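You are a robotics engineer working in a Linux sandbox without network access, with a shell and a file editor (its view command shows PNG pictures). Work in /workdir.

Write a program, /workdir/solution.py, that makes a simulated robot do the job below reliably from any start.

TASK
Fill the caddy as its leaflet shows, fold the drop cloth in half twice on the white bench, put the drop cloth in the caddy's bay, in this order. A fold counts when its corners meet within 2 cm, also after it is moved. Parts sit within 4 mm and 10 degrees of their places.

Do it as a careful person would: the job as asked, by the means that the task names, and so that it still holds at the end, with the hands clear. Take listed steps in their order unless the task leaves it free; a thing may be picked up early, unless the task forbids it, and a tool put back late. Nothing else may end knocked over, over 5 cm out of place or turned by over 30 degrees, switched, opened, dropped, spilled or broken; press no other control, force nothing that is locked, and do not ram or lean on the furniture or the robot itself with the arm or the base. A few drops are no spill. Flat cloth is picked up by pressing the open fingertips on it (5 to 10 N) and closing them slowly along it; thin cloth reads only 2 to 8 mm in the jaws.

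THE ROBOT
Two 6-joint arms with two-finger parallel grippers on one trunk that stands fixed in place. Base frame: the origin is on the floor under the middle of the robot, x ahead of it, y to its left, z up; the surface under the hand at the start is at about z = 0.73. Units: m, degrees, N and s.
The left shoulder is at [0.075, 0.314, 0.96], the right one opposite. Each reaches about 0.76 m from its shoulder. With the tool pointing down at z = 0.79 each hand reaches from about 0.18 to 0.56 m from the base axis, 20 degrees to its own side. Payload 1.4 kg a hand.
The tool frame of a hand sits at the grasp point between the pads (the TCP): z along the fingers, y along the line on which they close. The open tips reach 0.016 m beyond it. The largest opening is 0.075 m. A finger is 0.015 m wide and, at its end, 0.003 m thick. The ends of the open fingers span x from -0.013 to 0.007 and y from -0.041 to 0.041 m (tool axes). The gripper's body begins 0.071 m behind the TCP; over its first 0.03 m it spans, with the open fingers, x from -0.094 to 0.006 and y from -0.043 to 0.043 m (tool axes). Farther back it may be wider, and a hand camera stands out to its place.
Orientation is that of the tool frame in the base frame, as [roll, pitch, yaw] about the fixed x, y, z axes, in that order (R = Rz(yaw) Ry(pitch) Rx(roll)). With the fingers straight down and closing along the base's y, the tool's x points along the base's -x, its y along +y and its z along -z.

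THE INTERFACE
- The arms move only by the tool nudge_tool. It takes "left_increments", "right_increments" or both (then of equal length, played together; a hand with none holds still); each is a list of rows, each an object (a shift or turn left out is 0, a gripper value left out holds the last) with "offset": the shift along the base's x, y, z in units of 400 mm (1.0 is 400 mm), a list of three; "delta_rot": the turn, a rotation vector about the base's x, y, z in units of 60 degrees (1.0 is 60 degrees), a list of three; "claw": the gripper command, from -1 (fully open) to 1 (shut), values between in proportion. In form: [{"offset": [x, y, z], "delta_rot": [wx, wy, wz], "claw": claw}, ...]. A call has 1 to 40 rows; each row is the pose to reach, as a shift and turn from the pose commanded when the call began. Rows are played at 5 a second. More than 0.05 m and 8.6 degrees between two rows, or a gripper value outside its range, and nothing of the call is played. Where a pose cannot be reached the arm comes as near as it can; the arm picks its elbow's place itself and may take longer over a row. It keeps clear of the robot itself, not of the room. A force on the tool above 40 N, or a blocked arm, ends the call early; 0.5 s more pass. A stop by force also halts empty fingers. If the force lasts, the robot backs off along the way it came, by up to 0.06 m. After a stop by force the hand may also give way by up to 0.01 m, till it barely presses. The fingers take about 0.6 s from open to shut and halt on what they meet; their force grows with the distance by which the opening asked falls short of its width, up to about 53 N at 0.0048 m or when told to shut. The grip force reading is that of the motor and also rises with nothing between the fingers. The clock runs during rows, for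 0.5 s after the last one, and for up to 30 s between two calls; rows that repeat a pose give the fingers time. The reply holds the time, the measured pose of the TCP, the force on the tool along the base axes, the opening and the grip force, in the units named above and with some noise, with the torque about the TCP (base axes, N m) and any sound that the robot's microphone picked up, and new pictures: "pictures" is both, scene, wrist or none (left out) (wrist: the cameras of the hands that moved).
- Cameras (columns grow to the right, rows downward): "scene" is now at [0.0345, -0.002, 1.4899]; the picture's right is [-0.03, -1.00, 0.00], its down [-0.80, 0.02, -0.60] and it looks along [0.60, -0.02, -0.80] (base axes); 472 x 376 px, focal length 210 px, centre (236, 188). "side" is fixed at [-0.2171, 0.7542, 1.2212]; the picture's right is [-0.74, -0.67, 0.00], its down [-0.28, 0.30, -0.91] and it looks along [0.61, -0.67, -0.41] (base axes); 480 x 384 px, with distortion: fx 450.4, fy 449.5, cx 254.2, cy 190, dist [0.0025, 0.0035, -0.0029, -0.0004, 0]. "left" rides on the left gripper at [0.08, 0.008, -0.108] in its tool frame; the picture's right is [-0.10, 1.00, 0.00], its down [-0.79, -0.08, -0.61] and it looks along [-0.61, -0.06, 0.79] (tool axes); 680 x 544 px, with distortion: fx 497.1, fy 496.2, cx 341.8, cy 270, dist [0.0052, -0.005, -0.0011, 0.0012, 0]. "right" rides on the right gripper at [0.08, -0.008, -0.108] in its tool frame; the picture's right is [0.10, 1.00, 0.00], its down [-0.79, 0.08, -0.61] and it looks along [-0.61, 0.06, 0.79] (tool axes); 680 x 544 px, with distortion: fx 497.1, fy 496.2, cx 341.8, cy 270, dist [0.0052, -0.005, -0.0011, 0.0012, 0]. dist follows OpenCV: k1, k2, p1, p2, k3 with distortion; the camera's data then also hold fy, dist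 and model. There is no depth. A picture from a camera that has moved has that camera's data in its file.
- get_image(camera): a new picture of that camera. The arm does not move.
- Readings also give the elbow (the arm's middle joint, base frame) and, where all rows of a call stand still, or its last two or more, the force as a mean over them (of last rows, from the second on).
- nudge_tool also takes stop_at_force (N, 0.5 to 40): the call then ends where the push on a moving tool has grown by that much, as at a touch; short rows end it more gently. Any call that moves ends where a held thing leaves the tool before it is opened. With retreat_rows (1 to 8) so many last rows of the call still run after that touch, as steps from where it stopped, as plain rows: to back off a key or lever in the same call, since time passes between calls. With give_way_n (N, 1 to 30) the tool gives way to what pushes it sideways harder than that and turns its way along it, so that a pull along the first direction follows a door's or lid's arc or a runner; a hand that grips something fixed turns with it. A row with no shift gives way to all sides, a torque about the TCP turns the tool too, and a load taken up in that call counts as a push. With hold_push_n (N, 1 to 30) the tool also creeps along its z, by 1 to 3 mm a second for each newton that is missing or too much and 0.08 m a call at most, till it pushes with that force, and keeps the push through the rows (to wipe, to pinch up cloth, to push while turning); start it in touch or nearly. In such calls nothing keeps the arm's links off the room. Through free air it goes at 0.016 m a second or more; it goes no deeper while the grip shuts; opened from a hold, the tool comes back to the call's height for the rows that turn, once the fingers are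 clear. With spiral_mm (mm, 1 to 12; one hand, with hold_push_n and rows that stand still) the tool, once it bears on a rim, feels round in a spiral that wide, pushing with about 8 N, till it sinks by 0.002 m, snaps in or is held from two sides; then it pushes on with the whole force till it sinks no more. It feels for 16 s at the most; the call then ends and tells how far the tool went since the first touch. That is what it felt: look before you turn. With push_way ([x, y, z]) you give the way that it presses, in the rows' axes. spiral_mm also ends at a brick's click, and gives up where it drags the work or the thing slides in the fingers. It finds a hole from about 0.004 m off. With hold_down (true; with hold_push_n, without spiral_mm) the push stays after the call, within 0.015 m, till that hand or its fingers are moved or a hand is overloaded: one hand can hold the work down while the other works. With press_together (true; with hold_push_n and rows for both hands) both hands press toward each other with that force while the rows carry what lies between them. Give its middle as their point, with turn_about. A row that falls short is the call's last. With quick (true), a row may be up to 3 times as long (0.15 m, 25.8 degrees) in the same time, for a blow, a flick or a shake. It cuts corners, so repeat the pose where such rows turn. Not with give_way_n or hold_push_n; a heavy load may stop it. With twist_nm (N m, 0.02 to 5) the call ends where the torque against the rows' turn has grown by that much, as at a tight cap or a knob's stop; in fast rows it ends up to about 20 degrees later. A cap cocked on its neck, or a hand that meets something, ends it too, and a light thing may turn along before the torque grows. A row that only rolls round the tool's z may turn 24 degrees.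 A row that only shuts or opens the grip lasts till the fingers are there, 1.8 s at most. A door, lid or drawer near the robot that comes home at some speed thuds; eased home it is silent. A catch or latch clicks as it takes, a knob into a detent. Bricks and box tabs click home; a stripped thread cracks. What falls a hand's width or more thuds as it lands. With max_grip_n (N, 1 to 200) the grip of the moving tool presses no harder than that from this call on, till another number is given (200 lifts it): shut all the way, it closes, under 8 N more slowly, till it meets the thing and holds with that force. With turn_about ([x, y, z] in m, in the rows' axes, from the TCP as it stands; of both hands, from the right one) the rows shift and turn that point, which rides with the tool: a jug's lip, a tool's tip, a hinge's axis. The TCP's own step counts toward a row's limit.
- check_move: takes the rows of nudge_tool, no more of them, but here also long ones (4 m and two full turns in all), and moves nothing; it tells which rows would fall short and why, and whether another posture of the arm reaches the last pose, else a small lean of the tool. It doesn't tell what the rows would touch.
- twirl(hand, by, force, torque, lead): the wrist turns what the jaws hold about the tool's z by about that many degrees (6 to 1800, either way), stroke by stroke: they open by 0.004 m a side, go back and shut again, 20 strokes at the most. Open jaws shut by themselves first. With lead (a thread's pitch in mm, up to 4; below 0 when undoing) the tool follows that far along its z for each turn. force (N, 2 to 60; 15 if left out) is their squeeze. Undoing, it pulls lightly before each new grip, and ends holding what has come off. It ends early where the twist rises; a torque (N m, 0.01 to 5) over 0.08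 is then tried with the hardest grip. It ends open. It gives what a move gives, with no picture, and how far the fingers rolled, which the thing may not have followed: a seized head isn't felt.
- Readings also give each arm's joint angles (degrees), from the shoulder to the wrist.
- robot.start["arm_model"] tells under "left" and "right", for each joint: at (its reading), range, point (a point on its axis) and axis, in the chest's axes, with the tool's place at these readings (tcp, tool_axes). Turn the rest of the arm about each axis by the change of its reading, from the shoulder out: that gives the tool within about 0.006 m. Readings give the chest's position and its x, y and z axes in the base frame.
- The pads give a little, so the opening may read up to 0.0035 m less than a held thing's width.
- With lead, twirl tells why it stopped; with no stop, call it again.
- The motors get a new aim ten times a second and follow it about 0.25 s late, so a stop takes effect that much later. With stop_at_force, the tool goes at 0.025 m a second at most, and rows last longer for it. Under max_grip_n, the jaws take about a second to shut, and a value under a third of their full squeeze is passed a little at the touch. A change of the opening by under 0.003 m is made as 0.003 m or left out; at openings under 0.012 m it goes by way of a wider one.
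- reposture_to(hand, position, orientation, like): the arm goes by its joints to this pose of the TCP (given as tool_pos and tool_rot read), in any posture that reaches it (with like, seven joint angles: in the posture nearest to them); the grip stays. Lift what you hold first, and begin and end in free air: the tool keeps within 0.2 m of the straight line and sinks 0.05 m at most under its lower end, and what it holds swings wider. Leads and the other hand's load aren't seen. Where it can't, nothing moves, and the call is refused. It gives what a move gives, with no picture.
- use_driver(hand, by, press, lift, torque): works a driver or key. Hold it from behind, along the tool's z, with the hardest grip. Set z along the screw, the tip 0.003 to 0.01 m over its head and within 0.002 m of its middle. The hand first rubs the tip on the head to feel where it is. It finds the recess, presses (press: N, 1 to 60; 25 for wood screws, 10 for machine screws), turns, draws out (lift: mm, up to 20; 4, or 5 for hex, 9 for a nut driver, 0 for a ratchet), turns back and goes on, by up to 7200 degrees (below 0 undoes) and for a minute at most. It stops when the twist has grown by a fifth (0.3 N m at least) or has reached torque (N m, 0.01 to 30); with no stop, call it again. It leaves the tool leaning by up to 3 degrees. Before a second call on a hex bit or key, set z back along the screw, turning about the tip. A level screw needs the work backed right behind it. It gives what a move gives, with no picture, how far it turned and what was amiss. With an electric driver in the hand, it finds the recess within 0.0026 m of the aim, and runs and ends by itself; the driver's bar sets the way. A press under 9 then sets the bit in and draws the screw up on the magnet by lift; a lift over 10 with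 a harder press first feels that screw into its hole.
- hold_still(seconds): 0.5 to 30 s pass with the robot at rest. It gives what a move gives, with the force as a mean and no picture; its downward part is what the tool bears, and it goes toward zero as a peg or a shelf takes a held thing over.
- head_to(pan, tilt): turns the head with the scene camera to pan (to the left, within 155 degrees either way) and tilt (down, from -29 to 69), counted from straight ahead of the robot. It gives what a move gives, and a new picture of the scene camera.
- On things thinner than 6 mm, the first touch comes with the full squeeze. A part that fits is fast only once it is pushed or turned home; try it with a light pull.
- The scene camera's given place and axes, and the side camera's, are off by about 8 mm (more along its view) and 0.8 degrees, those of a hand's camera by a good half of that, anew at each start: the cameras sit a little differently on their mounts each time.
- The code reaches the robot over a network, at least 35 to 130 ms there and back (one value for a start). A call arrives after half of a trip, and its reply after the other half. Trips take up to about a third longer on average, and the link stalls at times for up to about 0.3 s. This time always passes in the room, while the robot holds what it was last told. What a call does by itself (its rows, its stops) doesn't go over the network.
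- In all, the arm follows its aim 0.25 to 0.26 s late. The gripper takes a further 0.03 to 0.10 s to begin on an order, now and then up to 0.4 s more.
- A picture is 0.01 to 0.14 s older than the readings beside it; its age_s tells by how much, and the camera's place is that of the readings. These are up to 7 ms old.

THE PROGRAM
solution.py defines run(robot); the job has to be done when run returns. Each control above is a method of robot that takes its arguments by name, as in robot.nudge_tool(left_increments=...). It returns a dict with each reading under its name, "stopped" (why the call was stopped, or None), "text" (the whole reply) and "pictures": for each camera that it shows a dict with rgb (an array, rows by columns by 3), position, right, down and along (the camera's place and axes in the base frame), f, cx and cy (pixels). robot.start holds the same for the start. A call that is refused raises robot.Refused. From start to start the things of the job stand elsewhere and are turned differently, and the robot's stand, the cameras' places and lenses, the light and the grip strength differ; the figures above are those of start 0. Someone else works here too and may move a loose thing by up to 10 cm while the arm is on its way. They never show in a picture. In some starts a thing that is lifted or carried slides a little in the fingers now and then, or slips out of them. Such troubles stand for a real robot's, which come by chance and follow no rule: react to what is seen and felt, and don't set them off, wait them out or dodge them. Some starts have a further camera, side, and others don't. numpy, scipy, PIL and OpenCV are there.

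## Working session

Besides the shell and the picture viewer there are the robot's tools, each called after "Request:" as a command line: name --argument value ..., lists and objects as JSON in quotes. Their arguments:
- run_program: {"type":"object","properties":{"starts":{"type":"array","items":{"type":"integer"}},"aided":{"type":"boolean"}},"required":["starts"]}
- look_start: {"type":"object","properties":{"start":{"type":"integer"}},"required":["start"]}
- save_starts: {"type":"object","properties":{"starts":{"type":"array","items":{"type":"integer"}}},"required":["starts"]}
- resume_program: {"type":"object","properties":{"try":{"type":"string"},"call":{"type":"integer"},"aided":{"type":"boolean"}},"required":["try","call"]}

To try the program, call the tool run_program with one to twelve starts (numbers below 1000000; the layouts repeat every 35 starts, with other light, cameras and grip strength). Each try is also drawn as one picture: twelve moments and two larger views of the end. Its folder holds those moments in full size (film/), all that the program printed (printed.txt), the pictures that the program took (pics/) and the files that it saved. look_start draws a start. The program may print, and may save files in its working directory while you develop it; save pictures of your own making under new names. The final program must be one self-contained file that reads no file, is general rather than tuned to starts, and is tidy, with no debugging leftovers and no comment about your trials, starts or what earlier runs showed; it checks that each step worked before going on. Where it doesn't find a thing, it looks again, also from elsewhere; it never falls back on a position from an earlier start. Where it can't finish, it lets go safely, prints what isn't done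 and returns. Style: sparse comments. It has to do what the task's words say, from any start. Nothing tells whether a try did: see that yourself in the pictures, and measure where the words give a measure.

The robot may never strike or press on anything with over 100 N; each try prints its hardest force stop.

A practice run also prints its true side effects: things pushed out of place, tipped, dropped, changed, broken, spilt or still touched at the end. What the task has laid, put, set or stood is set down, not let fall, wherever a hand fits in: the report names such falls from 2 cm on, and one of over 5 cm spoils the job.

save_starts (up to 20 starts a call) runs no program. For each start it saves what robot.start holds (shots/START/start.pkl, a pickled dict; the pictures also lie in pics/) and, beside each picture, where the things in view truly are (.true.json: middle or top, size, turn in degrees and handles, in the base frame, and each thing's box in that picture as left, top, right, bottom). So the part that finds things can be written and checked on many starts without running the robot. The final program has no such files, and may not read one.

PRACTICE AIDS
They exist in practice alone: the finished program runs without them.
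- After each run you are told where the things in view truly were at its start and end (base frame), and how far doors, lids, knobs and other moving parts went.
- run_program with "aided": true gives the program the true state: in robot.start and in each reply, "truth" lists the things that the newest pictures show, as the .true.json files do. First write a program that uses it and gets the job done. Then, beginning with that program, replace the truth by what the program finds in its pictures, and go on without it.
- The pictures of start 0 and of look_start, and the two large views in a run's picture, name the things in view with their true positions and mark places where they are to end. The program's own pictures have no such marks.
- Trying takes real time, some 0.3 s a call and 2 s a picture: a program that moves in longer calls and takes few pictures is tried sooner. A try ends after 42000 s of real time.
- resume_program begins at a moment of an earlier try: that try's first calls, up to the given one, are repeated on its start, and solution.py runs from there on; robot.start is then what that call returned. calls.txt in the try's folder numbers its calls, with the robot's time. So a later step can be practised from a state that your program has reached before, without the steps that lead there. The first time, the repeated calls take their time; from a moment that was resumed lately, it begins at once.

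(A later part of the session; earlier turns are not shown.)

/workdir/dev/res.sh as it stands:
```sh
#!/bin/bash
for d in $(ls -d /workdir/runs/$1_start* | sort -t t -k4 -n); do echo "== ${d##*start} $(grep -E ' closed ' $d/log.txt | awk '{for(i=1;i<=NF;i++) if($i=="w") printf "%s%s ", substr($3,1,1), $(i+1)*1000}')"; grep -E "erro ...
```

```bash
cd /workdir; cat src/i_fill.py; cat src/r_job.py; cat dev/z1.py
```

```text
# --------------------------------------------------------- filling the caddy

LIFT = np.eye(6)[1]
PROBES = np.array([(0, 0), (0, 0), (0, 0), (-1, 0), (1, 0), (0, 1), (0, -1)]) * 0.0013


class Filler(Worker):
    """Brings pots and brushes to the caddy."""

    def glance(self, arm):
        return Tints(self.picture(arm), self.world)

    def clear_of_others(self, picture, part):
        """The picture with what stands before the part masked."""
        eye = picture.view.p
        return picture.without(other for other in self.world.parts.values()
                               if other.name != part.name and norm((other.middle - eye)[:2]) < norm((part.middle - eye)[:2]))

    def recheck(self, part, pictures):
        return find_near(part, [self.clear_of_others(picture, part) for picture in pictures])

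    def notice(self, name, pictures, centre, reach, least=SURE):
        """Look for the part round centre and remember where it is. Gives how sure that is."""
        if not pictures:
            return 0
        parts = self.world.parts
        found = [self.recheck(parts[name], pictures)] if name in parts else []
        if found and norm(found[0].middle - parts[name].middle) < 0.005:
            found[0].score *= 1.4
        if not found or found[0].score < 1.5 * SURE:
            found += [part for part in find_part(name, pictures, self.world, centre, reach) if not found or part.score > 1.3 * found[0].score]
        others = [other for other in parts.values() if other.name != name]
        found = [part for part in found if all(other.distance(part.middle) > 0.01 * (not other.is_pot) for other in others)]
        best = max(found, key=lambda part: part.score, default=None)
        log('   notice', name, best and f'{best.middle} {best.axis.round(2)} {best.score:.2f} {best.rival:.2f}')  #D
        if best is None or best.score < least:
            return 0
        parts[name] = best.levelled()
        return best.score

    def look_at(self, spot, distance, pitch, arm=None, swing=0):
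        """Pictures of a spot on the bench: one, or none if the arm finds no place for it."""
        arm = arm or (self.left if spot[1] > 0 else self.right)
        pose = self.viewpoint(arm, spot, distance, swing, pitch, lowest=0.85)
        with suppress(Trouble):
            if pose:
                self.travel({arm: pose}, openings={arm: OPEN}, rest=1, pictures='wrist')
                return [self.glance(arm)]
        return []

    def search(self, name):
        """Look for a part from above, first where it was last seen and then all over the bench, till it is clearly seen."""
        world = self.world
        x = world.sheet.place[0]
        last = world.parts[name].middle if name in world.parts else np.array([x - 0.2, world.board.place[1], BENCH])
        spots = [np.array([x + dx, y, BENCH]) for dx in (-0.19, 0, 0.15) for y in (-0.55, -0.35, -0.15, 0.05, 0.25, 0.45)]
        best = 0, None
        for spot in [last] + sorted(spots, key=lambda spot: norm(spot - last)):
            score = self.notice(name, self.look_at(spot, 0.32, 0), spot, 0.2, SURE / 2)
            if 0 < score < 1.5 * SURE:
                spot = world.parts[name].middle
                score = self.notice(name, self.look_at(spot, 0.2, 15), spot, 0.05)
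            if score >= 1.5 * SURE:
                return
            best = max(best, (score, world.parts.pop(name, None)), key=lambda option: option[0])
        if not best[0]:
            raise Trouble(f'{Part(name, last)} was not found')
        world.parts[name] = best[1]

    def roomy_opening(self, part, p, R):
        """The widest opening with which the fingers get to and from a grasp."""
        points = np.linspace(p, stand_off(p, R)[0], 4)
        for gap in (0.011, 0.009, 0.007, 0.005):
            if self.world.clearance(hand_spheres(2 * (part.radius + gap)), points, R, (part.name,)).min() > 0.004:
                break
        return 2 * (part.radius + gap)

    def confirm(self, arm, part):
        """Look at the part and its neighbours from close by. Gives the part, or None if it is somewhere else."""
        world, pictures = self.world, [self.glance(arm)]
        if not self.notice(part.name, pictures, part.middle, 0.12):
            self.search(part.name)
            return None
        for other in list(world.parts.values()):
            if other.name != part.name and other.name not in world.done and other.distance(part.middle) < 0.07:
                other = self.recheck(other, pictures)
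                if other.score > 2 * SURE:
                    world.parts[other.name] = other.levelled()
        seen = world.parts[part.name]
        return seen if norm(seen.middle - part.middle) < 0.015 and seen.axis @ part.axis > 0.97 else None

    def take(self, arm, held):
        """Pick the part up. Gives how it lies in the hand, or None if it has to be planned anew."""
        world, part = self.world, self.world.parts[held.name]
        spin = SPINS[comfort(world, arm, [held], part, 0.006).argmax()]
        p, R = arm.attempt = holding(held, part, spin)
        self.travel({arm: stand_off(p, R)}, openings={arm: self.roomy_opening(part, p, R)}, rest=1, pictures='wrist')
        note(self, 'hover', arm)  #D
        part = self.confirm(arm, part)
        if part is None:
            return None
        p, R = holding(held, part, spin)
        halfway, opening = (p + stand_off(p, R)[0]) / 2, self.roomy_opening(part, p, R)
        if world.clearance(hand_spheres(opening), np.array([p, halfway]), R, (part.name,)).min() < -0.002:
            return None
        arrived = self.move({arm: arm.line([(halfway, R), (p, R)])}, 0.3, {arm: opening})
        if arrived and norm(arm.pose()[0] - p) > 0.003:
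            arrived = self.reach({arm: (p, R)}, 0.003, 2, 0.2)
        log('   grasp miss', (1000 * (p - arm.pose()[0]) @ R).round(1), arrived)  #D
        if norm(arm.pose()[0] - p) > 0.005 + 0.003 * arrived:
            self.move({arm: arm.line([stand_off(p, R)])}, 0.3)
            raise Blocked(f'the {arm.name} hand did not get to {part}')
        self.grip({arm: 0}, max_grip_n=28 if part.is_pot else 36)
        note(self, 'gripped', arm)  #D
        p, R = arm.pose()
        if abs(arm.width - 2 * part.radius + 0.0015) > 0.004:
            self.let_go(arm, part)
            raise Trouble(f'the fingers missed {part}')
        guess = part.seen_from(p, R)
        guess.foot[1] = guess.axis[1] = guess.sunk = 0
        self.move({arm: arm.line([lifted(p, R, part.sunk)])}, 0.25, rest=1, pictures='wrist')
        note(self, 'lifted', arm)  #D
        return self.inspect(arm, guess, 1.1)[0]

    def inspect(self, arm, held, trust=1.4):
        """How the part lies in the hand now, and the picture that shows it."""
        if arm.width < 1.4 * held.radius:
            raise Dropped
        picture = self.glance(arm)
        seen, score = find_held(held, self.clear_of_others(picture, held.moved(*arm.pose())), trust)
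        log('   held', (1000 * seen.foot).round(1), '%.1f' % np.degrees(pitch_of(seen)), 'moved', (1000 * (seen.foot - held.foot)).round(1), '%.2f' % score)  #D
        return seen if score > 0.12 else held, picture.view

    def let_go(self, arm, part):
        self.ease(arm)
        p, R = arm.pose()
        self.grip({arm: self.roomy_opening(part, p, R)}, 3)
        log('   opening moved', (1000 * (arm.pose()[0] - p)).round(1))  #D
        self.move({arm: arm.line([stand_off(p, R)])}, 0.3, rest=1, pictures='wrist')
        note(self, 'left', arm)  #D

    def poise(self, arm, held, p, R, height):
        """Go to where the shoulder alone would lower the hand by that height to the pose."""
        lever = norm((p + R @ held.foot - arm.base)[:2]) - SHOULDER[0]
        pose = arm.pose(arm.joints(p, R) - LIFT * height / lever)
        if not self.move({arm: arm.line([pose])}, 0.25, rest=1, pictures='wrist') and norm(arm.pose()[0] - pose[0]) > 0.006:
            raise Blocked(f'the {arm.name} hand was stopped on its way down')

    def set_down(self, arm, held, target, spin):
        """Lower the part by the shoulder until that lags behind, and let go."""
        self.travel({arm: holding(held, target, spin, 0.03)}, held, rest=1, pictures='wrist')
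        note(self, 'above', arm)  #D
        held = self.inspect(arm, held)[0]
        p, R = holding(held, target, spin)
        self.poise(arm, held, p, R, 0.015)
        for _ in range(6):
            before = arm.q[1]
            step = np.clip(arm.pose()[0][2] - p[2] - 0.004, 0, 0.008) / -arm.jacobian(target.foot)[2, 1] + 0.016
            self.inch(arm, step * LIFT, free=False)
            log('   down', (1000 * (arm.pose()[0] - p)).round(1), 'short %.2f' % np.degrees(before + step - arm.q[1]), np.degrees(held.moved(*arm.pose()).axis[:2]).round(1))  #D
            height = arm.pose()[0][2] - p[2]
            if height < -0.015 or before + step - arm.q[1] > 0.008 + 0.008 * (height > 0.008):
                break
        if height > 0.016:
            self.move({arm: arm.line([(p + 0.04 * UP, R)])}, 0.25)
            raise Blocked(f'something is in the way of {held}')
        part = self.world.parts[held.name] = held.moved(*arm.pose()).levelled()
        self.let_go(arm, part)
        self.notice(held.name, [self.glance(arm)], part.middle, 0.1)

    def enter(self, arm, held, seat, spin):
        """Bring the part's foot into its hole: the wrist aims, the shoulder lowers. Gives the grip and seat, or None."""
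        first, bias, misses, aimings = held, np.zeros(3), 0, 0
        self.poise(arm, held, *holding(held, seat, spin, DEPTH), 0.007)
        while misses < len(PROBES):
            held, view = self.inspect(arm, held)
            if held.axis @ first.axis < 0.95 or norm(held.middle - first.middle) > 0.015:
                break
            part = held.moved(*arm.pose())
            seat = find_seat(part, view, self.world) or seat
            ahead = unit((part.foot - view.p) * [1, 1, 0])
            wanted = seat.along(DEPTH - 0.0007) + PROBES[misses] @ [ahead, np.cross(UP, ahead)]
            J, steps = arm.jacobian(part.foot), np.zeros(6)
            steps[[1, 3, 4]] = np.linalg.solve(J[:, [1, 3, 4]], wanted - part.foot - bias)
            tilt = norm(np.cross(held.moved(*arm.pose(arm.q + steps)).axis, UP))
            height, lever = -steps[1] * J[2, 1], -J[2, 1]
            errors = np.abs(steps) * norm(J, axis=0) * (1 - LIFT)
            log('   aim h %.1f' % (1000 * height), 'wrist', (1000 * steps * norm(J, axis=0))[3:5].round(1), 'tilt %.1f' % np.degrees(tilt), 'lag', np.degrees(arm.lag[[1, 3, 4]]).round(2).tolist())  #D
            aimings += 1
            if aimings > 9:
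                misses, aimings = misses + 1, 0
            elif height < 0.0015:
                self.inch(arm, (height - 0.006) / lever * LIFT, free=False, pictures='wrist')
            elif tilt > 0.045 + 0.005 * aimings or errors.max() > 0.012:
                self.poise(arm, held, *holding(held, seat, spin, DEPTH), 0.007)
            elif errors.max() > 0.0006 + 0.0001 * aimings or height > 0.014:
                steps[1] = (height > 0.012) * (height - 0.007) / lever
                self.inch(arm, steps * (errors > 0.0005) + steps * LIFT, pictures='wrist')
            else:
                self.inch(arm, (steps[1] + 0.016 + 0.001 / lever) * LIFT, free=False, pictures='wrist')
                view, part = self.picture(arm), held.moved(*arm.pose())
                seat, foot = find_seat(part, view, self.world) or seat, part.foot
                off = foot + bias - seat.along(DEPTH)
                log('TRY', held.name, misses, aimings, 'r %.2f' % lever, 'aimed', (1000 * steps * norm(J, axis=0))[3:5].round(1), 'at', (1000 * np.array([off @ ahead, off @ np.cross(UP, ahead), off[2]])).round(1), 'IN' if off[2] < -0.0022 else 'OUT', 'lag2 %.2f' % np.degrees(arm.aim[1] - arm.q[1] - arm.lag[1].sum()))  #D
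                if off[2] < -0.0022 and self.push_home(arm, held, seat, spin):
                    return held, seat
                if abs(off[2]) < 0.004:
                    bias -= 0.6 * (foot - view.p) * (off[2] + 0.0005) / (foot - view.p)[2]
                misses, aimings = misses + 1, 0
                self.inch(arm, (min(off[2], 0) - 0.006) / lever * LIFT, free=False, pictures='wrist')
        return None

    def push_home(self, arm, held, seat, spin):
        """Lower the part to the bottom of its hole; False if it sticks, and then it is drawn out again."""
        p, R = holding(held, seat, spin)
        for lift, most in ((0.008, 0.016), (-0.003, 0.011), (-0.007, 0.006)):
            self.move({arm: arm.line([(p + lift * UP, R)])}, 0.15, free=False)
            left = held.moved(*arm.pose()).foot[2] - seat.foot[2]
            log('   push', '%.1f' % (1000 * left), (1000 * (arm.pose()[0] - p)).round(1))  #D
            if left > most or norm((arm.pose()[0] - p)[:2]) > 0.006:
                self.move({arm: arm.line([(p + (DEPTH + 0.004) * UP, R)])}, 0.2, free=False)
                return False
            if left < 0.003:
                break
        return True

    def insert(self, arm, held, spin):
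        """Seat the part. Gives how it lies in the hand if that has to be planned anew."""
        world, name = self.world, held.name
        planned = world.seat(name)
        self.travel({arm: holding(held, planned, spin, DEPTH + 0.03)}, held, rest=1, pictures='wrist')
        note(self, 'over', arm)  #D
        seen, view = self.inspect(arm, held)
        seat = find_seat(seen.moved(*arm.pose()), view, world)
        log('   seat', seat and (1000 * (seat.foot - planned.foot)).round(1))  #D
        if seat is None:
            self.refind_caddy(view)
            raise Trouble(f'the hole for {held} cannot be seen')
        if norm(seat.foot - planned.foot) > 0.02 or seen.axis @ held.axis < 0.98:
            return seen
        result = self.enter(arm, seen, seat, spin)
        if result is None:
            raise Trouble(f'{held} does not go into its hole')
        world.parts[name] = result[1]
        self.let_go(arm, result[1])
        return None

    def check_seated(self, arm, name):
        """Look at the part in the caddy, from other sides if it is hidden."""
        world = self.world
        others = (picture for swing in (0, 45, -45) for picture in self.look_at(world.seat(name).middle, 0.2, 10, arm, swing))
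        for picture in chain([self.glance(arm)], others):
            seat = find_seat(world.seat(name), picture.view, world) or world.seat(name)
            part = self.recheck(seat, [picture])
            log('SEATED', name, (1000 * (part.middle - seat.middle)).round(1), part.axis, '%.2f' % part.score, 't %.0f' % self.reply['time'])  #D
            if part.score > 0.1 and norm(np.cross(part.middle - seat.middle, unit(seat.middle - picture.view.p))) < 0.0035 and part.axis[2] > 0.99:
                world.parts[name] = seat
                world.done.add(name)
                return
            if part.score > 2 * SURE:
                world.parts[name] = part
                return
        self.search(name)

    def refind_caddy(self, *views):
        """Where the caddy stands now: roughly by the head camera, and closely by these pictures of a hand."""
        world = self.world
        caddy = follow_landmark(world.caddy, self.look_round(-35, 55), radians(np.arange(-42, 43, 6)))
        fitted, share = fit_landmark(caddy, views, 0.03) if views else (caddy, 0)
        log('   caddy', (1000 * (fitted.place - world.caddy.place)).round(), '%.2f' % share)  #D
        world.caddy.place = (fitted if share > 0.45 else caddy).place
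        world.parts.update({name: world.seat(name) for name in world.done})

    def rise(self, arm):
        p, R = arm.pose()
        with suppress(Trouble):
            self.move({arm: arm.line([arm.raised(p, R, p[2] + 0.025)])}, 0.3, free=False)

    def deliver(self, arm, held, target):
        """Put the held part on the target, or else on the next best place. Gives where it went."""
        world, source = self.world, self.world.parts[held.name]
        for attempt in range(8):
            move = attempt < 4 and move_to(world, arm, [(held, 1)], world.seat(held.name) if target.sunk else target)
            move = move or best_move(world, source, {arm: [(held, 1)]}, range(attempt >= 4, 4))
            if move is None:
                break
            arm.attempt = holding(held, move.target, move.spin)
            with arm.wary():
                held = self.insert(arm, held, move.spin) if move.target.sunk else self.set_down(arm, held, move.target, move.spin)
            if held is None:
                return move.target
            self.rise(arm)
        raise Trouble(f'there is no place for {held}')

    def advance(self, name):
        """Bring the part one move nearer to its seat. False if no hand gets at it."""
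        world = self.world
        if name not in world.parts:
            self.search(name)
        move, held = plan_move(world, world.parts[name]), None
        if move is None:
            log('NOPLAN', name)  #D
            self.search(name)
            move = plan_move(world, world.parts[name])
        if move is None:
            return False
        log('MOVE', name, move.arm.name, 'pitch %.0f' % np.degrees(pitch_of(move.held)), 'worth %.3f' % move.worth, move.target.foot, 't %.0f' % self.reply['time'])  #D
        try:
            with move.arm.wary():
                held = self.take(move.arm, move.held)
            if held and self.deliver(move.arm, held, move.target).sunk:
                self.check_seated(move.arm, name)
        except Dropped:
            log('DROPPED', name)  #D
            self.grip({move.arm: OPEN})
            world.parts[name] = Part(name, at_height(move.arm.pose()[0], BENCH))
            self.search(name)
        return True

    def find_pots(self, views):
        pictures = [Tints(view, self.world) for view in views]
        for name in sorted(PAINTS, key='white'.__eq__):
            self.notice(name, pictures, self.world.board.frame[0], 0.28, SURE / 2)

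    def fill(self):
        world = self.world
        for name in [name for name in PAINTS if name not in world.parts]:
            with suppress(Trouble):
                self.search(name)
        farthest_first = sorted(range(3), key=lambda i: -norm(world.seat(i).foot - self.right.base))
        for group in (list(PAINTS), farthest_first):
            for name in group * 3:
                for arm in self.arms:
                    arm.take_heart()
                try:
                    for _ in range(9):
                        if name in world.done or not self.advance(name):
                            break
                except Trouble:
                    log(traceback.format_exc())  #D
                    if min(arm.opening for arm in self.arms) == 0:
                        raise
            missing = [str(Part(name, UP)) for name in group if name not in world.done]
            if missing:
                raise Trouble(f'not in the caddy: {", ".join(missing)}')
        self.refind_caddy(*(picture.view for picture in self.look_at(world.caddy.frame[0], 0.36, 10, self.right)))


# ------------------------------------------------------------------ the job

class Helper(Folder):
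    def get_bearings(self):
        for last in (False, False, True):
            try:
                self.world = self.overview()
                return self.find_pots(self.survey())
            except Trouble:
                if last:
                    raise

    def work(self, todo):
        """Do the job, striking each step off the list once it is seen to be done."""
        self.get_bearings()
        self.fill()
        todo.pop(0)
        half = self.fold_once()
        todo.pop(0)
        quarter = self.fold_again(half)
        todo.pop(0)
        self.take_corners(quarter)
        self.stow()
        todo.pop(0)

    def retire(self):
        """Lower whatever the hands still hold till it rests, let go, and take the hands away."""
        sinking = holding = [arm for arm in self.arms if arm.opening == 0]
        while sinking := {arm: arm.pose() for arm in sinking if present(arm)[0][2] > BENCH + 0.025}:
            with suppress(Trouble):
                self.move({arm: arm.line([(p - 0.018 * UP, R)]) for arm, (p, R) in sinking.items()}, 0.25, free=False)
            sinking = [arm for arm, (p, _) in sinking.items() if p[2] - arm.pose()[0][2] > 0.005]
        for arm in holding:
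            with suppress(Trouble):
                self.release([arm], 0 * UP, arm.width + 0.016)
        for arm in self.arms if self.world else ():
            with suppress(Trouble):
                self.park(arm)


def run(robot):
    helper = Helper(robot)
    todo = ['filling the caddy', 'the first fold', 'the second fold', "laying the cloth in the caddy's bay"]
    try:
        helper.work(todo)
    except (Trouble, robot.Refused) as trouble:
        print(f'Not done: {", ".join(todo)}; {trouble}.')
    with suppress(robot.Refused):
        helper.retire()


LIMIT = 1900
class Logged(Helper):
    def get_bearings(s):
        s.first_truth = dict(s.robot.truth); super().get_bearings(); dump_state(s); gauge_on(s)
        for a in s.arms: log(a.name, 'tilt', a.tilt, 'shift', a.shift, 'offsets', np.degrees(a.offsets))
    def fill(s):
        try: super().fill()
        except Exception as e:
            if isinstance(e, TimeoutError): raise
            log(traceback.format_exc()); print('FILL', repr(e)); s.retire()
        log('FILLED real %.0f sim %.0f' % (time.time() - s.t0, s.reply['time']), len(s.world.done)); dump_state(s, 'filled')
def run(robot):
    w = Logged(Recorder(robot)); w.t0 = time.time(); todo = [1, 2, 3, 4]
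    try: w.work(todo)
    except Exception as e: log(traceback.format_exc()); print(todo, repr(e))
    try: w.retire()
    except Exception: log(traceback.format_exc()); print('ERR retire')
    log('real %.0f sim %.0f' % (time.time() - w.t0, w.reply['time']))
```

```bash
cd /workdir; ls runs/036_start19 runs/036_start2 runs/036_start5 | tr '\n' ' '; df -h . | tail -1; for s in 19; do sed '/^FILLED/,$d' runs/036_start$s/log.txt | grep -E "MOVE|NOPLAN|TROUBLE|DROPPED|SEATED|TRY|notice|Trouble:" | cut -c1-220; done
```

```text
runs/036_start19: calls.txt filled.pkl film.png log.txt printed.txt solution.py state.pkl  runs/036_start2: calls.txt filled.pkl film.png log.txt printed.txt solution.py state.pkl  runs/036_start5: calls.txt filled.pkl film.png log.txt printed.txt solution.py state.pkl /dev/vda        252G  8.9G   73G  11% /
   notice red [0.219  0.2668 0.754 ] [0.02 0.01 1.  ] 0.30 0.33
   notice yellow [0.3384 0.4009 0.7522] [0.01 0.01 1.  ] 0.27 0.20
   notice green [0.5738 0.2898 0.752 ] [ 0.01 -0.01  1.  ] 0.26 0.19
   notice blue [0.5619 0.3621 0.7519] [ 0.01 -0.    1.  ] 0.28 0.19
   notice black [0.2228 0.3506 0.7461] [-1.   -0.02 -0.01] 0.32 0.18
   notice white [0.2079 0.2113 0.7516] [ 0.01 -0.01  1.  ] 0.24 0.20
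MOVE red left pitch -20 worth 0.021 [0.33  0.    0.731] t 74
   notice red [0.2183 0.2701 0.7548] [0. 0. 1.] 0.60 0.36
   notice red [ 0.3291 -0.0049  0.7558] [0. 0. 1.] 0.40 0.38
MOVE red right pitch 35 worth 0.027 [ 0.6266 -0.3391  0.736 ] t 129
   notice red [ 0.3266 -0.009   0.7524] [0.01 0.01 1.  ] 0.52 0.25
TRY red 0 6 r 0.55 aimed [-0.4 -0.6] at [ 0.4  0.5 -1.4] OUT lag2 0.93
TRY red 1 6 r 0.55 aimed [-0.6  0.6] at [-0.9 -0.  -5.7] IN lag2 0.39
SEATED red [ 2.9  3.  -2.7] [0.0048 0.0015 1.    ] 0.32 t 188
MOVE yellow left pitch 25 worth 0.024 [0.33  0.    0.731] t 188
   notice yellow [0.3404 0.401  0.7531] [0.01 0.   1.  ] 0.63 0.27
   notice yellow [ 0.3341 -0.002   0.7537] [ 0.01 -0.01  1.  ] 0.67 0.29
MOVE yellow right pitch 35 worth 0.030 [ 0.5761 -0.3277  0.736 ] t 215
   notice yellow [ 0.3309 -0.0069  0.7531] [0.01 0.01 1.  ] 0.51 0.26
TRY yellow 0 9 r 0.50 aimed [-0.2  0. ] at [-0.4  1.3 -3.7] IN lag2 0.53
TRY yellow 1 6 r 0.50 aimed [ 0.4 -0.2] at [ 0.7  0.5 -6.7] IN lag2 0.15
SEATED yellow [ 2.1  1.9 -1.3] [0.0007 0.0014 1.    ] 0.35 t 280
MOVE green left pitch 25 worth 0.025 [0.33  0.    0.731] t 280
   notice green [0.5759 0.292  0.7526] [ 0.01 -0.    1.  ] 0.58 0.21
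   notice green [ 0.3343 -0.0021  0.7536] [ 0. -0.  1.] 0.69 0.28
MOVE green right pitch 25 worth 0.031 [ 0.5269 -0.3116  0.736 ] t 308
   notice green [ 0.3316 -0.0064  0.7528] [0. 0. 1.] 0.49 0.28
TRY green 0 4 r 0.45 aimed [-0. -0.] at [-0.6  0.4 -6.2] IN lag2 0.26
SEATED green [ 0.3  0.1 -1.1] [ 0.0063 -0.0024  1.    ] 0.43 t 345
MOVE blue left pitch 25 worth 0.020 [0.33  0.    0.731] t 345
   notice blue [0.5633 0.3621 0.7535] [0.01 0.01 1.  ] 0.15 0.08
   notice blue [0.5639 0.3637 0.7536] [0.01 0.   1.  ] 0.36 0.21
MOVE blue left pitch 25 worth 0.020 [0.33  0.    0.731] t 354
   notice blue [0.5732 0.3639 0.7439] [-0.01  0.01  1.  ] 0.05 0.05
   notice blue [0.5631 0.3637 0.7545] [ 0. -0.  1.] 0.34 0.21
MOVE blue left pitch 25 worth 0.020 [0.33  0.    0.731] t 360
   notice blue [0.5723 0.3641 0.7457] [-0.    0.01  1.  ] 0.12 0.09
   notice blue [0.5635 0.3639 0.7548] [ 0. -0.  1.] 0.35 0.21
MOVE blue left pitch 25 worth 0.020 [0.33  0.    0.731] t 366
   notice blue [0.5774 0.3647 0.7406] [-0.01  0.01  1.  ] 0.07 0.05
   notice blue [0.5632 0.3639 0.7544] [ 0. -0.  1.] 0.35 0.21
MOVE blue left pitch 25 worth 0.020 [0.33  0.    0.731] t 372
   notice blue [0.5737 0.3641 0.7451] [-0.    0.01  1.  ] 0.07 0.05
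   notice blue [0.5626 0.3637 0.7544] [ 0. -0.  1.] 0.34 0.21
MOVE blue left pitch 25 worth 0.020 [0.33  0.    0.731] t 378
   notice blue [0.5774 0.3645 0.7404] [-0.01  0.    1.  ] 0.08 0.06
   notice blue [0.5633 0.3639 0.7544] [ 0. -0.  1.] 0.37 0.23
MOVE blue left pitch 25 worth 0.020 [0.33  0.    0.731] t 384
   notice blue [0.5788 0.3654 0.7406] [-0.  0.  1.] 0.07 0.04
   notice blue [0.5634 0.3635 0.7543] [ 0. -0.  1.] 0.35 0.21
MOVE blue left pitch 25 worth 0.020 [0.33  0.    0.731] t 389
   notice blue [0.5772 0.3647 0.7388] [-0. -0.  1.] 0.07 0.04
   notice blue [0.5633 0.3637 0.754 ] [ 0. -0.  1.] 0.35 0.20
MOVE blue left pitch 25 worth 0.020 [0.33  0.    0.731] t 395
   notice blue [0.5727 0.3637 0.743 ] [-0.01  0.01  1.  ] 0.05 0.04
   notice blue [0.5636 0.3639 0.7541] [ 0.   -0.01  1.  ] 0.35 0.21
MOVE white right pitch 45 worth 0.024 [ 0.5917 -0.2746  0.736 ] t 401
   notice white [0.208  0.2101 0.7517] [-0.  0.  1.] 0.30 0.26
TRY white 0 6 r 0.52 aimed [ 0.1 -0. ] at [ 0.  -0.1 -1.3] OUT lag2 0.90
TRY white 1 5 r 0.52 aimed [-0.6 -0.3] at [1.3 0.7 0.3] OUT lag2 0.94
TRY white 2 2 r 0.52 aimed [ 0.4 -0.2] at [ 0.3  0.3 -1.2] OUT lag2 0.88
TRY white 3 1 r 0.52 aimed [ 0.1 -0.1] at [-1.8 -0.5 -7.5] IN lag2 0.08
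SEATED white [ 1.2 -0.4 -0.4] [-0.001  -0.0032  1.    ] 0.28 t 462
MOVE black left pitch -113 worth 0.018 [0.3124 0.0587 0.746 ] t 462
   notice black [0.222  0.3536 0.7483] [-1.   -0.02  0.  ] 0.61 0.21
   notice black [0.3256 0.0721 0.7474] [0.7  0.72 0.  ] 0.56 0.22
MOVE black left pitch 45 worth 0.025 [0.33  0.    0.731] t 488
   notice black [0.326  0.0726 0.7494] [ 0.7   0.72 -0.01] 0.56 0.19
   notice black [ 0.3313 -0.0007  0.7527] [ 0.01 -0.01  1.  ] 0.62 0.26
MOVE black right pitch 25 worth 0.032 [ 0.5425 -0.2565  0.736 ] t 521
   notice black [ 0.3278 -0.0046  0.7524] [0.01 0.01 1.  ] 0.48 0.32
TRY black 0 2 r 0.47 aimed [-0.2 -0.6] at [-0.7  0.6 -7.1] IN lag2 0.16
SEATED black [ 0.8  1.  -1. ] [ 0.0014 -0.0027  1.    ] 0.39 t 554
MOVE blue left pitch 25 worth 0.020 [0.33  0.    0.731] t 554
   notice blue [0.5638 0.3621 0.753 ] [0.   0.01 1.  ] 0.07 0.04
   notice blue [0.5633 0.3637 0.754 ] [0.01 0.   1.  ] 0.34 0.21
MOVE blue left pitch 25 worth 0.020 [0.33  0.    0.731] t 562
   notice blue [0.5775 0.365  0.7386] [-0.  0.  1.] 0.07 0.04
   notice blue [0.5604 0.3634 0.7581] [-0.03  0.01  1.  ] 0.24 0.19
MOVE blue left pitch 25 worth 0.020 [0.33  0.    0.731] t 568
   notice blue [0.5641 0.3623 0.7526] [ 0.01 -0.    1.  ] 0.17 0.12
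   notice blue [ 0.3317 -0.0044  0.7532] [ 0.01 -0.01  1.  ] 0.71 0.26
MOVE blue right pitch 40 worth 0.026 [ 0.6419 -0.29    0.736 ] t 594
   notice blue [ 0.328  -0.0088  0.7531] [0.01 0.01 1.  ] 0.53 0.30
TRY blue 0 2 r 0.57 aimed [0.5 0.3] at [ 0.4 -0.1 -0.3] OUT lag2 0.96
TRY blue 1 7 r 0.57 aimed [ 1.3 -0. ] at [1.5 0.3 0.1] OUT lag2 0.83
TRY blue 3 3 r 0.57 aimed [ 0.1 -0.5] at [-1.   0.5 -5.7] IN lag2 0.17
SEATED blue [ 0.5  0.5 -0. ] [ 0.0045 -0.0019  1.    ] 0.30 t 664
MOVE 2 left pitch 35 worth 0.026 [ 0.33 -0.15  0.73] t 664
   notice 2 [0.4984 0.2492 0.7914] [0. 0. 1.] 0.53 0.38
   notice 2 [ 0.3316 -0.1508  0.7785] [ 0.   -0.02  1.  ] 0.60 0.09
MOVE 2 right pitch 25 worth 0.035 [ 0.4966 -0.2291  0.736 ] t 703
   notice 2 [ 0.3268 -0.1511  0.7781] [0.01 0.01 1.  ] 0.75 0.11
TRY 2 0 3 r 0.43 aimed [-0.3 -0. ] at [-0.8 -0.1 -5. ] IN lag2 0.31
SEATED 2 [ 1.3 -0.1 -0.6] [-0.0075 -0.0105  0.9999] 0.41 t 740
MOVE 1 left pitch 30 worth 0.026 [ 0.33 -0.15  0.73] t 740
   notice 1 [0.4987 0.3015 0.7914] [0. 0. 1.] 0.52 0.37
   notice 1 [ 0.3336 -0.1522  0.7803] [ 0.01 -0.01  1.  ] 0.65 0.15
MOVE 1 right pitch 20 worth 0.033 [ 0.4829 -0.2683  0.736 ] t 772
   notice 1 [ 0.3311 -0.1546  0.7768] [ 0.02 -0.    1.  ] 0.67 0.10
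TRY 1 0 2 r 0.41 aimed [0.7 0. ] at [-0.5 -0.4 -6. ] IN lag2 0.20
SEATED 1 [ 1.5 -0.7 -1.5] [ 0.0072 -0.0054  1.    ] 0.39 t 807
MOVE 0 left pitch 30 worth 0.026 [ 0.33 -0.15  0.73] t 807
   notice 0 [0.4978 0.3539 0.7915] [-0. -0.  1.] 0.59 0.42
   notice 0 [ 0.3308 -0.1518  0.7802] [ 0.01 -0.02  1.  ] 0.63 0.10
MOVE 0 right pitch 20 worth 0.032 [ 0.4718 -0.3026  0.736 ] t 838
   notice 0 [ 0.3275 -0.155   0.7775] [0.01 0.01 1.  ] 0.50 0.13
TRY 0 0 3 r 0.40 aimed [ 0.3 -0. ] at [-0.4 -0.2 -6.2] IN lag2 0.22
SEATED 0 [ 0.8 -0.3 -0.7] [-0.0031 -0.0004  1.    ] 0.45 t 874
```

```bash
cd /workdir; cat src/h_grasp.py
```

```text
# -------------------------------------------------------------------- grasps

SPINS = radians(np.arange(0, 360, 10))


def grips(part):
    """Ways to hold the part, each as the part in the tool frame."""
    ways = []
    for pitch in np.arange(-60, 61, 5) if part.upright else np.arange(-180, 180, 7.5):
        axis = hand_frame(0, radians(pitch)).T @ UP
        spots = ((0.036, 0.002), (0.039, 0.006)) if part.is_pot else ((0.046, 0.003), (0.055, 0.003), (0.066, 0.003))
        if not part.upright:
            spots = ((0.022, 0.003), (0.022, 0.009), (0.034, 0.006)) if part.is_pot else ((0.05, 0.009), (0.066, 0.009))
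        ways += [Part(part.name, depth * UP - height * axis, axis) for height, depth in spots]
    return ways


def pitch_of(held):
    return np.arctan2(-held.axis[0], -held.axis[2])


def holding(held, target, spins, lift=0):
    """Tool poses that put the held part on the target, or above it, turned about its axis."""
    side = NORTH if abs(target.axis[2]) > 0.7 else UP
    R = frame_along(target.axis, side) @ about(UP, spins) @ frame_along(held.axis, NORTH).T
    return target.foot - R @ held.foot + lift * UP, R


def stand_off(p, R):
    """From where the open hand looks at a part and goes to grasp it."""
    return p + R @ [0.01, 0, -0.055], R


def lifted(p, R, sunk):
    """Where the hand takes a part first: straight out of a hole, and out from under the trunk."""
    return p + (0.022 + sunk) * UP + (not sunk) * 0.045 * np.maximum(-R[..., :1, 2], 0) * EAST, R


def comfort(world, arm, helds, target, gap):
    """For each grip and spin how well the arm can work at the target; negative if it cannot."""
    p, R = (np.array(a) for a in zip(*(holding(held, target, SPINS) for held in helds)))
    away = stand_off(p, R)[0]
    stations = np.array([p, lifted(p, R, target.sunk)[0], away, (p + away) / 2])
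    q = arm.joints(stations, R)
    stretch = 1 / np.maximum(sin(np.minimum(q[..., 2].min(0) + 1.33, pi / 2)), 0.1)
    room = np.minimum(0.1 * (margins(q).min((0, -1)) - 0.04), 0.012)
    room[(R[..., 2, 2] > -0.45) | (np.abs(bearing(p - arm.base)) > 1.9) | (stretch > 2.6)] = -1
    spheres, astray = hand_spheres(2 * (target.radius + gap)), ramp(-arm.side * target.foot[1], 0.1, 0.35)
    for at in stations:
        ok = room > 0
        room[ok] = np.minimum(room[ok], world.clearance(spheres, at[ok], R[ok], (target.name,)) - 0.002 - 0.008 * astray)
    for at in [*stations, *(at + rise * UP for at in stations[1:3] for rise in (0.04, 0.08))]:
        ok = room > 0
        room[ok] = np.minimum(room[ok], trunk_clearance(arm, spheres, at[ok], R[ok]) - 0.004)
    askew = np.abs(wrap(bearing(np.cross(R[..., 1], UP)) - bearing(p - arm.base)))
    worth = room + 0.032 - 0.006 * (1 + R[..., 2, 2]) - 0.002 * askew - 0.008 * stretch - 0.016 * astray
    for at, axes in arm.failures:
        worth -= 0.02 * ((norm(p - at, axis=-1) < 0.025) & (norm(R - axes, axis=(-1, -2)) < 0.5))
    return np.where(room > 0, np.maximum(worth, 0.001), -1)


def resting_places(world, part, wish, count, axis=UP):
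    """Free and flat places near the wished one, off the cloth if that can be."""
    spots = at_height(wish, 0) + grid(0.26, 0.0125)
    around = world.floor(spots[:, None] + (part.radius + 0.015 if axis[2] else part.length / 2 + 0.01) * level(np.arange(8) * pi / 4))
    spots[:, 2] = around[:, 0]
    free = world.distance(spots + 0.055 * UP, (part.name,))
    _, cloth, _, caddy = world.regions(spots)
    usable = (np.ptp(around, axis=1) < 0.0005) & (np.abs(world.sheet.local(spots)[:, 0] + 0.035) < 0.135) & ~caddy & (free > 0.035)
    cost = norm((spots - wish)[:, :2], axis=1) - 2 * np.minimum(free, 0.055) + cloth * (0.15 if part.is_pot else 0.3)
    cost[~usable] = np.inf
    for _ in range(count):
        if cost.min() < np.inf:
            spot = spots[cost.argmin()]
            cost[norm(spots - spot, axis=1) < 0.04] = np.inf
            yield Part(part.name, spot if axis[2] else spot + part.radius * UP - axis * part.length / 2, axis)


class Move(NamedTuple):
    worth: float
    arm: Arm
    held: Part
    target: Part
    spin: float


def outlook(world, arm, held, p, R):
    """How well the hand camera sees the held part's foot and the other holes from poses at a seat; 0 to 1."""
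    eye, axes = arm.eye
    holes = np.array([world.seat(name).along(DEPTH) for name in Caddy.HOLES])
    x, y, z = np.moveaxis(((holes - p[:, None] - 0.025 * UP) @ R - eye) @ axes, -1, 0)
    shown = (np.abs(x) < 0.6 * z) & (y > -0.47 * z) & (y < 0.5 * np.abs(x) - 0.13 * z) & (np.abs(x) > 0.012)
    sight = np.linspace(eye, held.foot, 16) @ R.mT + p[:, None] + 0.025 * UP
    free = np.min([world.parts[name].distance(sight).min(-1) for name in world.done] + [np.ones(len(p))], 0)
    _, y, z = (held.foot - eye) @ axes
    return ramp(y / z, -0.48, -0.33) * ramp(shown.sum(-1), -3, 3) * ramp(pitch_of(held), 0, 0.2).clip(0.5) * ramp(free, -0.01, 0.005)


def move_to(world, arm, ways, target):
    """The best way to put a part on the target, or None; ways holds grips and how good each is to take."""
    moves = []
    for (held, take), puts in zip(ways, comfort(world, arm, [held for held, _ in ways], target, 0.004 if target.sunk else 0.007)
                                  if ways else ()):
        if puts.max() > 0:
            worths = (take + puts + 2 * np.minimum(take, puts)) / 4 - 0.005 * ramp(pitch_of(held), 0.4, 0.1)
            if target.sunk:
                worths -= 0.012 * (1 - outlook(world, arm, held, *holding(held, target, SPINS)))
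            moves.append(Move(worths.max(), arm, held, target, SPINS[worths.argmax()]))
    return max(moves, key=lambda move: move.worth, default=None)


def best_move(world, part, picks, stages=range(4)):
    """Where a part had best go next: its seat, between the arms, upright near one arm, or lying another way."""
    places = {1: lambda arm: resting_places(world, part, np.array([0.33, 0, 0]), 14),
              2: lambda arm: resting_places(world, part, arm.base + 0.3 * level(-0.6 * arm.side), 6),
              3: lambda arm: (place for way in (0, 0.8, -0.8, 1.6, 2.4) for place in resting_places(
                  world, part, arm.base + 0.35 * level(-0.7 * arm.side), 3, level(way * arm.side)))}
    options = []
    for stage in stages:
        for arm, ways in picks.items():
            if not stage:
                move = move_to(world, arm, [way for way in ways if abs(pitch_of(way[0]) - 0.35) < 0.55 + 0.15 * (len(ways) == 1)],
                               world.seat(part.name))
                options += [move._replace(worth=move.worth - 0.012 * (arm.side > 0))] if move else []
                continue
            for target in places[stage](arm) if ways else ():
                if norm(target.middle - part.middle) > 0.04 or target.axis @ part.axis < 0.8 or len(ways) == 1:
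                    move = move_to(world, arm, ways, target)
                    then = move and (move if stage == 2 else plan_move(world, target, range(stage)))
                    if then:
                        options.append(move._replace(worth=min(move.worth, then.worth) - 0.006))
                        if move.worth > 0.024:
                            break
        best = max(options, key=lambda move: move.worth, default=None)
        if best and (stage or best.worth > 0.026):
            break
    return best


def plan_move(world, part, stages=range(4)):
    helds = grips(part)
    picks = {arm: [way for way in zip(helds, comfort(world, arm, helds, part, 0.006).max(1)) if way[1] > 0] for arm in world.arms}
    return best_move(world, part, picks, stages)
```

```bash
cd /workdir; for s in 19 2 5; do echo == $s; sed '/^FILLED/,$d' runs/036_start$s/log.txt | awk '/^MOVE/ {p=($0 ~ /0\.74[0-9]* *\]/) ? 2 : p-1} p>0' | grep -E "MOVE|grasp miss|held|down|opening|notice|TROUBLE" | cut -c1-140 | head -44; done; grep -E "located Sheet" runs/036_start*/log.txt | cut -c1-200
```

```text
== 19
MOVE black left pitch -113 worth 0.018 [0.3124 0.0587 0.746 ] t 462
   notice black [0.222  0.3536 0.7483] [-1.   -0.02  0.  ] 0.61 0.21
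   grasp miss [-2.4  1.  -1. ] True
   held scores [0.08, 0.36, 0.22]
   held [-26.9   0.    6. ] -111.5 moved [-3.8  0.   8.2] 0.36
   held scores [0.34, 0.34, 0.25]
   held [-27.1  -0.    6.3] -111.6 moved [-0.3 -0.1  0.3] 0.34
   down [ 0.6 -0.3  1. ] short -0.04 [39.9 41.1]
   down [0.1 0.3 0.4] short 0.62 [40. 41.]
   opening moved [-0.1  0.1  0.1]
   notice black [0.3256 0.0721 0.7474] [0.7  0.72 0.  ] 0.56 0.22
MOVE black left pitch 45 worth 0.025 [0.33  0.    0.731] t 488
   notice black [0.326  0.0726 0.7494] [ 0.7   0.72 -0.01] 0.56 0.19
   grasp miss [-1.7  0.   4.1] True
   held scores [0.07, 0.42, 0.16]
   held [12.3  0.1 29.7] 45.0 moved [0.3 0.1 3. ] 0.42
   held scores [0.42, 0.42, 0.18]
   held [12.3  0.1 29.7] 44.9 moved [-0.  0. -0.] 0.42
   down [ 2.  -2.5  3.4] short 0.13 [-0.5  0.7]
   down [ 0.9 -1.3 -0.4] short 0.28 [-0.2  0.3]
   down [ 1.7 -2.3 -0.8] short 0.63 [-0.4  0.5]
   opening moved [-0.  -0.1  0.1]
   notice black [ 0.3313 -0.0007  0.7527] [ 0.01 -0.01  1.  ] 0.62 0.26
== 2
MOVE red left pitch 120 worth 0.016 [0.3124 0.0903 0.746 ] t 102
   notice red [0.6371 0.343  0.7505] [0.99 0.12 0.  ] 0.06 0.05
   notice red [0.6422 0.3384 0.7484] [ 1.    0.09 -0.  ] 0.60 0.28
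MOVE red left pitch 120 worth 0.016 [0.3124 0.0903 0.746 ] t 116
   notice red [0.6319 0.345  0.7552] [-0.99 -0.14  0.  ] 0.05 0.05
   notice red [0.6422 0.3384 0.7483] [1.  0.1 0. ] 0.62 0.27
   notice red [0.6413 0.3404 0.7484] [1.   0.09 0.  ] 0.60 0.26
MOVE red left pitch 120 worth 0.016 [0.3124 0.0903 0.746 ] t 135
   notice red [0.6514 0.3388 0.7392] [ 0.99  0.15 -0.01] 0.09 0.08
   notice red [0.6418 0.3383 0.7489] [ 1.    0.08 -0.  ] 0.61 0.27
MOVE red left pitch 120 worth 0.016 [0.3124 0.0903 0.746 ] t 150
   notice red [0.6515 0.3383 0.7388] [ 0.99  0.14 -0.01] 0.07 0.06
   notice red [0.6417 0.3383 0.7483] [ 1.    0.09 -0.  ] 0.63 0.28
MOVE red left pitch 120 worth 0.016 [0.3124 0.0903 0.746 ] t 165
   notice red [0.6476 0.3401 0.7427] [-0.99 -0.17  0.  ] 0.02 0.02
   notice red [0.6423 0.3382 0.7486] [1.   0.09 0.  ] 0.47 0.19
MOVE red left pitch 120 worth 0.016 [0.3124 0.0903 0.746 ] t 180
   notice red [0.647  0.34   0.7437] [-0.99 -0.12 -0.  ] 0.07 0.06
   notice red [0.6423 0.3384 0.7484] [1.   0.09 0.  ] 0.47 0.20
MOVE red left pitch 120 worth 0.016 [0.3124 0.0903 0.746 ] t 197
   notice red [0.6483 0.3382 0.743 ] [-1.   -0.07  0.  ] 0.04 0.04
   notice red [0.6424 0.3382 0.7483] [1.  0.1 0. ] 0.45 0.19
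   notice red [0.6415 0.337  0.7483] [ 1.    0.09 -0.  ] 0.48 0.21
MOVE yellow left pitch 25 worth 0.026 [0.33  0.    0.731] t 214
   notice yellow [0.5141 0.314  0.7661] [ 0. -0.  1.] 0.68 0.29
   grasp miss [ 1.3 -0.1  1. ] True
   held scores [0.34, 0.35, 0.18]
   held [16.4  0.3 42.5] 25.4 moved [0.3 0.3 0.6] 0.34
   held scores [0.44, 0.44, 0.23]
   held [16.2  0.3 42.8] 25.3 moved [-0.2  0.   0.3] 0.44
   down [ 0.8 -1.2  3.5] short 0.09 [-0.5  0.3]
   down [-0.2 -0.3 -0.9] short 0.24 [-0.1 -0.1]
   down [ 0.2 -0.4 -1.7] short 0.75 [-0.1 -0.1]
   opening moved [0. 0. 0.]
   notice yellow [ 0.3316 -0.0021  0.7526] [ 0.01 -0.01  1.  ] 0.72 0.30
MOVE red left pitch 120 worth 0.017 [0.3124 0.0903 0.746 ] t 562
   notice red [0.6422 0.3403 0.7469] [1.  0.1 0. ] 0.58 0.32
   grasp miss [-1.3  0.  -1.7] True
   held scores [0.31, 0.32, 0.27]
   held [ 28.8   0.1 -13.6] 119.8 moved [-0.9  0.1 -0.1] 0.31
   held scores [0.35, 0.35, 0.29]
   held [ 28.7   0.  -13.5] 119.7 moved [-0.1 -0.1  0.1] 0.35
   down [5.2 0.2 2.9] short 0.09 [ 40.3 -40.8]
   down [ 3.7  2.2 -1.5] short 0.16 [ 40.3 -40.7]
== 5
MOVE green left pitch 120 worth 0.018 [0.3124 0.0587 0.746 ] t 237
   notice green [0.6313 0.4625 0.747 ] [0.95 0.31 0.01] 0.59 0.34
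   grasp miss [ 1.7 -2.   0.1] True
   held scores [0.3, 0.3, 0.26]
   held [21.1 -0.1 -2.4] 119.3 moved [ 0.8 -0.1 -0.5] 0.30
   held scores [0.24, 0.24, 0.22]
   held [21.4 -0.1 -2.8] 119.6 moved [ 0.3 -0.  -0.4] 0.24
   down [-0.8  0.5  0.5] short 0.01 [39.9 41.1]
   down [-1.   1.  -0.9] short 0.64 [39.9 41.1]
   opening moved [-0.1  0.1  0. ]
   notice green [0.3234 0.075  0.7464] [ 0.65  0.76 -0.  ] 0.53 0.32
MOVE green left pitch 45 worth 0.024 [ 0.33   -0.0625  0.73  ] t 267
   notice green [0.3253 0.0768 0.7482] [ 0.65  0.76 -0.02] 0.62 0.22
   grasp miss [-2.8  1.7  4.1] True
   held scores [0.28, 0.42, 0.18]
   held [10.8  0.  29.1] 44.9 moved [-0.2  0.   2.4] 0.42
   held scores [0.41, 0.41, 0.19]
   held [10.7  0.1 29.1] 44.9 moved [-0.1  0.   0. ] 0.41
   down [ 3.5 -3.3  3.4] short 0.10 [-0.6  0.7]
   down [ 2.3 -1.5 -1.3] short 0.26 [-0.2  0.2]
   down [ 2.6 -2.3 -1.6] short 0.74 [-0.4  0.4]
   opening moved [ 0.1 -0.1 -0. ]
   notice green [ 0.333  -0.0651  0.7514] [ 0. -0.  1.] 0.61 0.22
runs/036_start1/log.txt:   >> 329 t922 located Sheet [ 0.3993 -0.0161  0.008 ] share 0.95 [[-0.1,0.8],[1.1,0.2],[-1.9,1.0],[-1.1,-2.4]] 
runs/036_start12/log.txt:   >> 262 t677 located Sheet [0.4523 0.0326 0.0138] share 0.93 [[0.7,0.3],[0.0,-0.3],[-3.0,-1.9],[-0.3,-5.3]] 
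runs/036_start13/log.txt:   >> 280 t714 located Sheet [0.4421 0.1398 0.0014] share 0.97 [[-0.8,-0.4],[1.0,-1.0],[-2.0,0.7],[-1.8,-2.7]] 
runs/036_start15/log.txt:   >> 267 t730 located Sheet [0.4506 0.0333 0.0116] share 0.93 [[0.4,1.8],[0.8,1.2],[-2.2,1.0],[-0.6,-2.4]] 
runs/036_start18/log.txt:   >> 269 t691 located Sheet [0.4903 0.0376 0.0015] share 0.92 [[-2.0,-0.1],[-0.7,-0.8],[-3.7,0.3],[-3.0,-3.1]] 
runs/036_start19/log.txt:   >> 352 t892 located Sheet [0.4603 0.0288 0.0264] share 0.68 [[4.2,2.3],[1.1,-0.3],[-1.7,9.3],[-14.6,12.1]] 
runs/036_start2/log.txt:   >> 314 t892 located Sheet [0.4486 0.0363 0.0031] share 0.60 [[1.6,-3.8],[47.8,-2.3],[-4.2,-1.1],[-0.4,-5.5]] 
runs/036_start3/log.txt:   >> 248 t652 located Sheet [ 0.4886 -0.0174 -0.0074] share 0.95 [[0.0,1.4],[2.0,0.8],[-1.0,2.8],[-1.0,-0.6]] 
runs/036_start5/log.txt:   >> 294 t743 located Sheet [0.4518 0.1157 0.0332] share 0.48 [[41.8,8.3],[0.8,20.2],[-3.8,-0.9],[1.7,-1.2]] 
runs/036_start7/log.txt:   >> 256 t686 located Sheet [ 0.4266  0.0598 -0.0337] share 0.93 [[1.0,-4.4],[0.0,-0.3],[-1.6,0.6],[-2.7,-3.5]] 
runs/036_start8/log.txt:   >> 267 t848 located Sheet [0.4455 0.0417 0.0745] share 0.95 [[0.2,-0.3],[-2.5,-0.5],[-4.5,-0.8],[-4.1,-5.5]] 
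```

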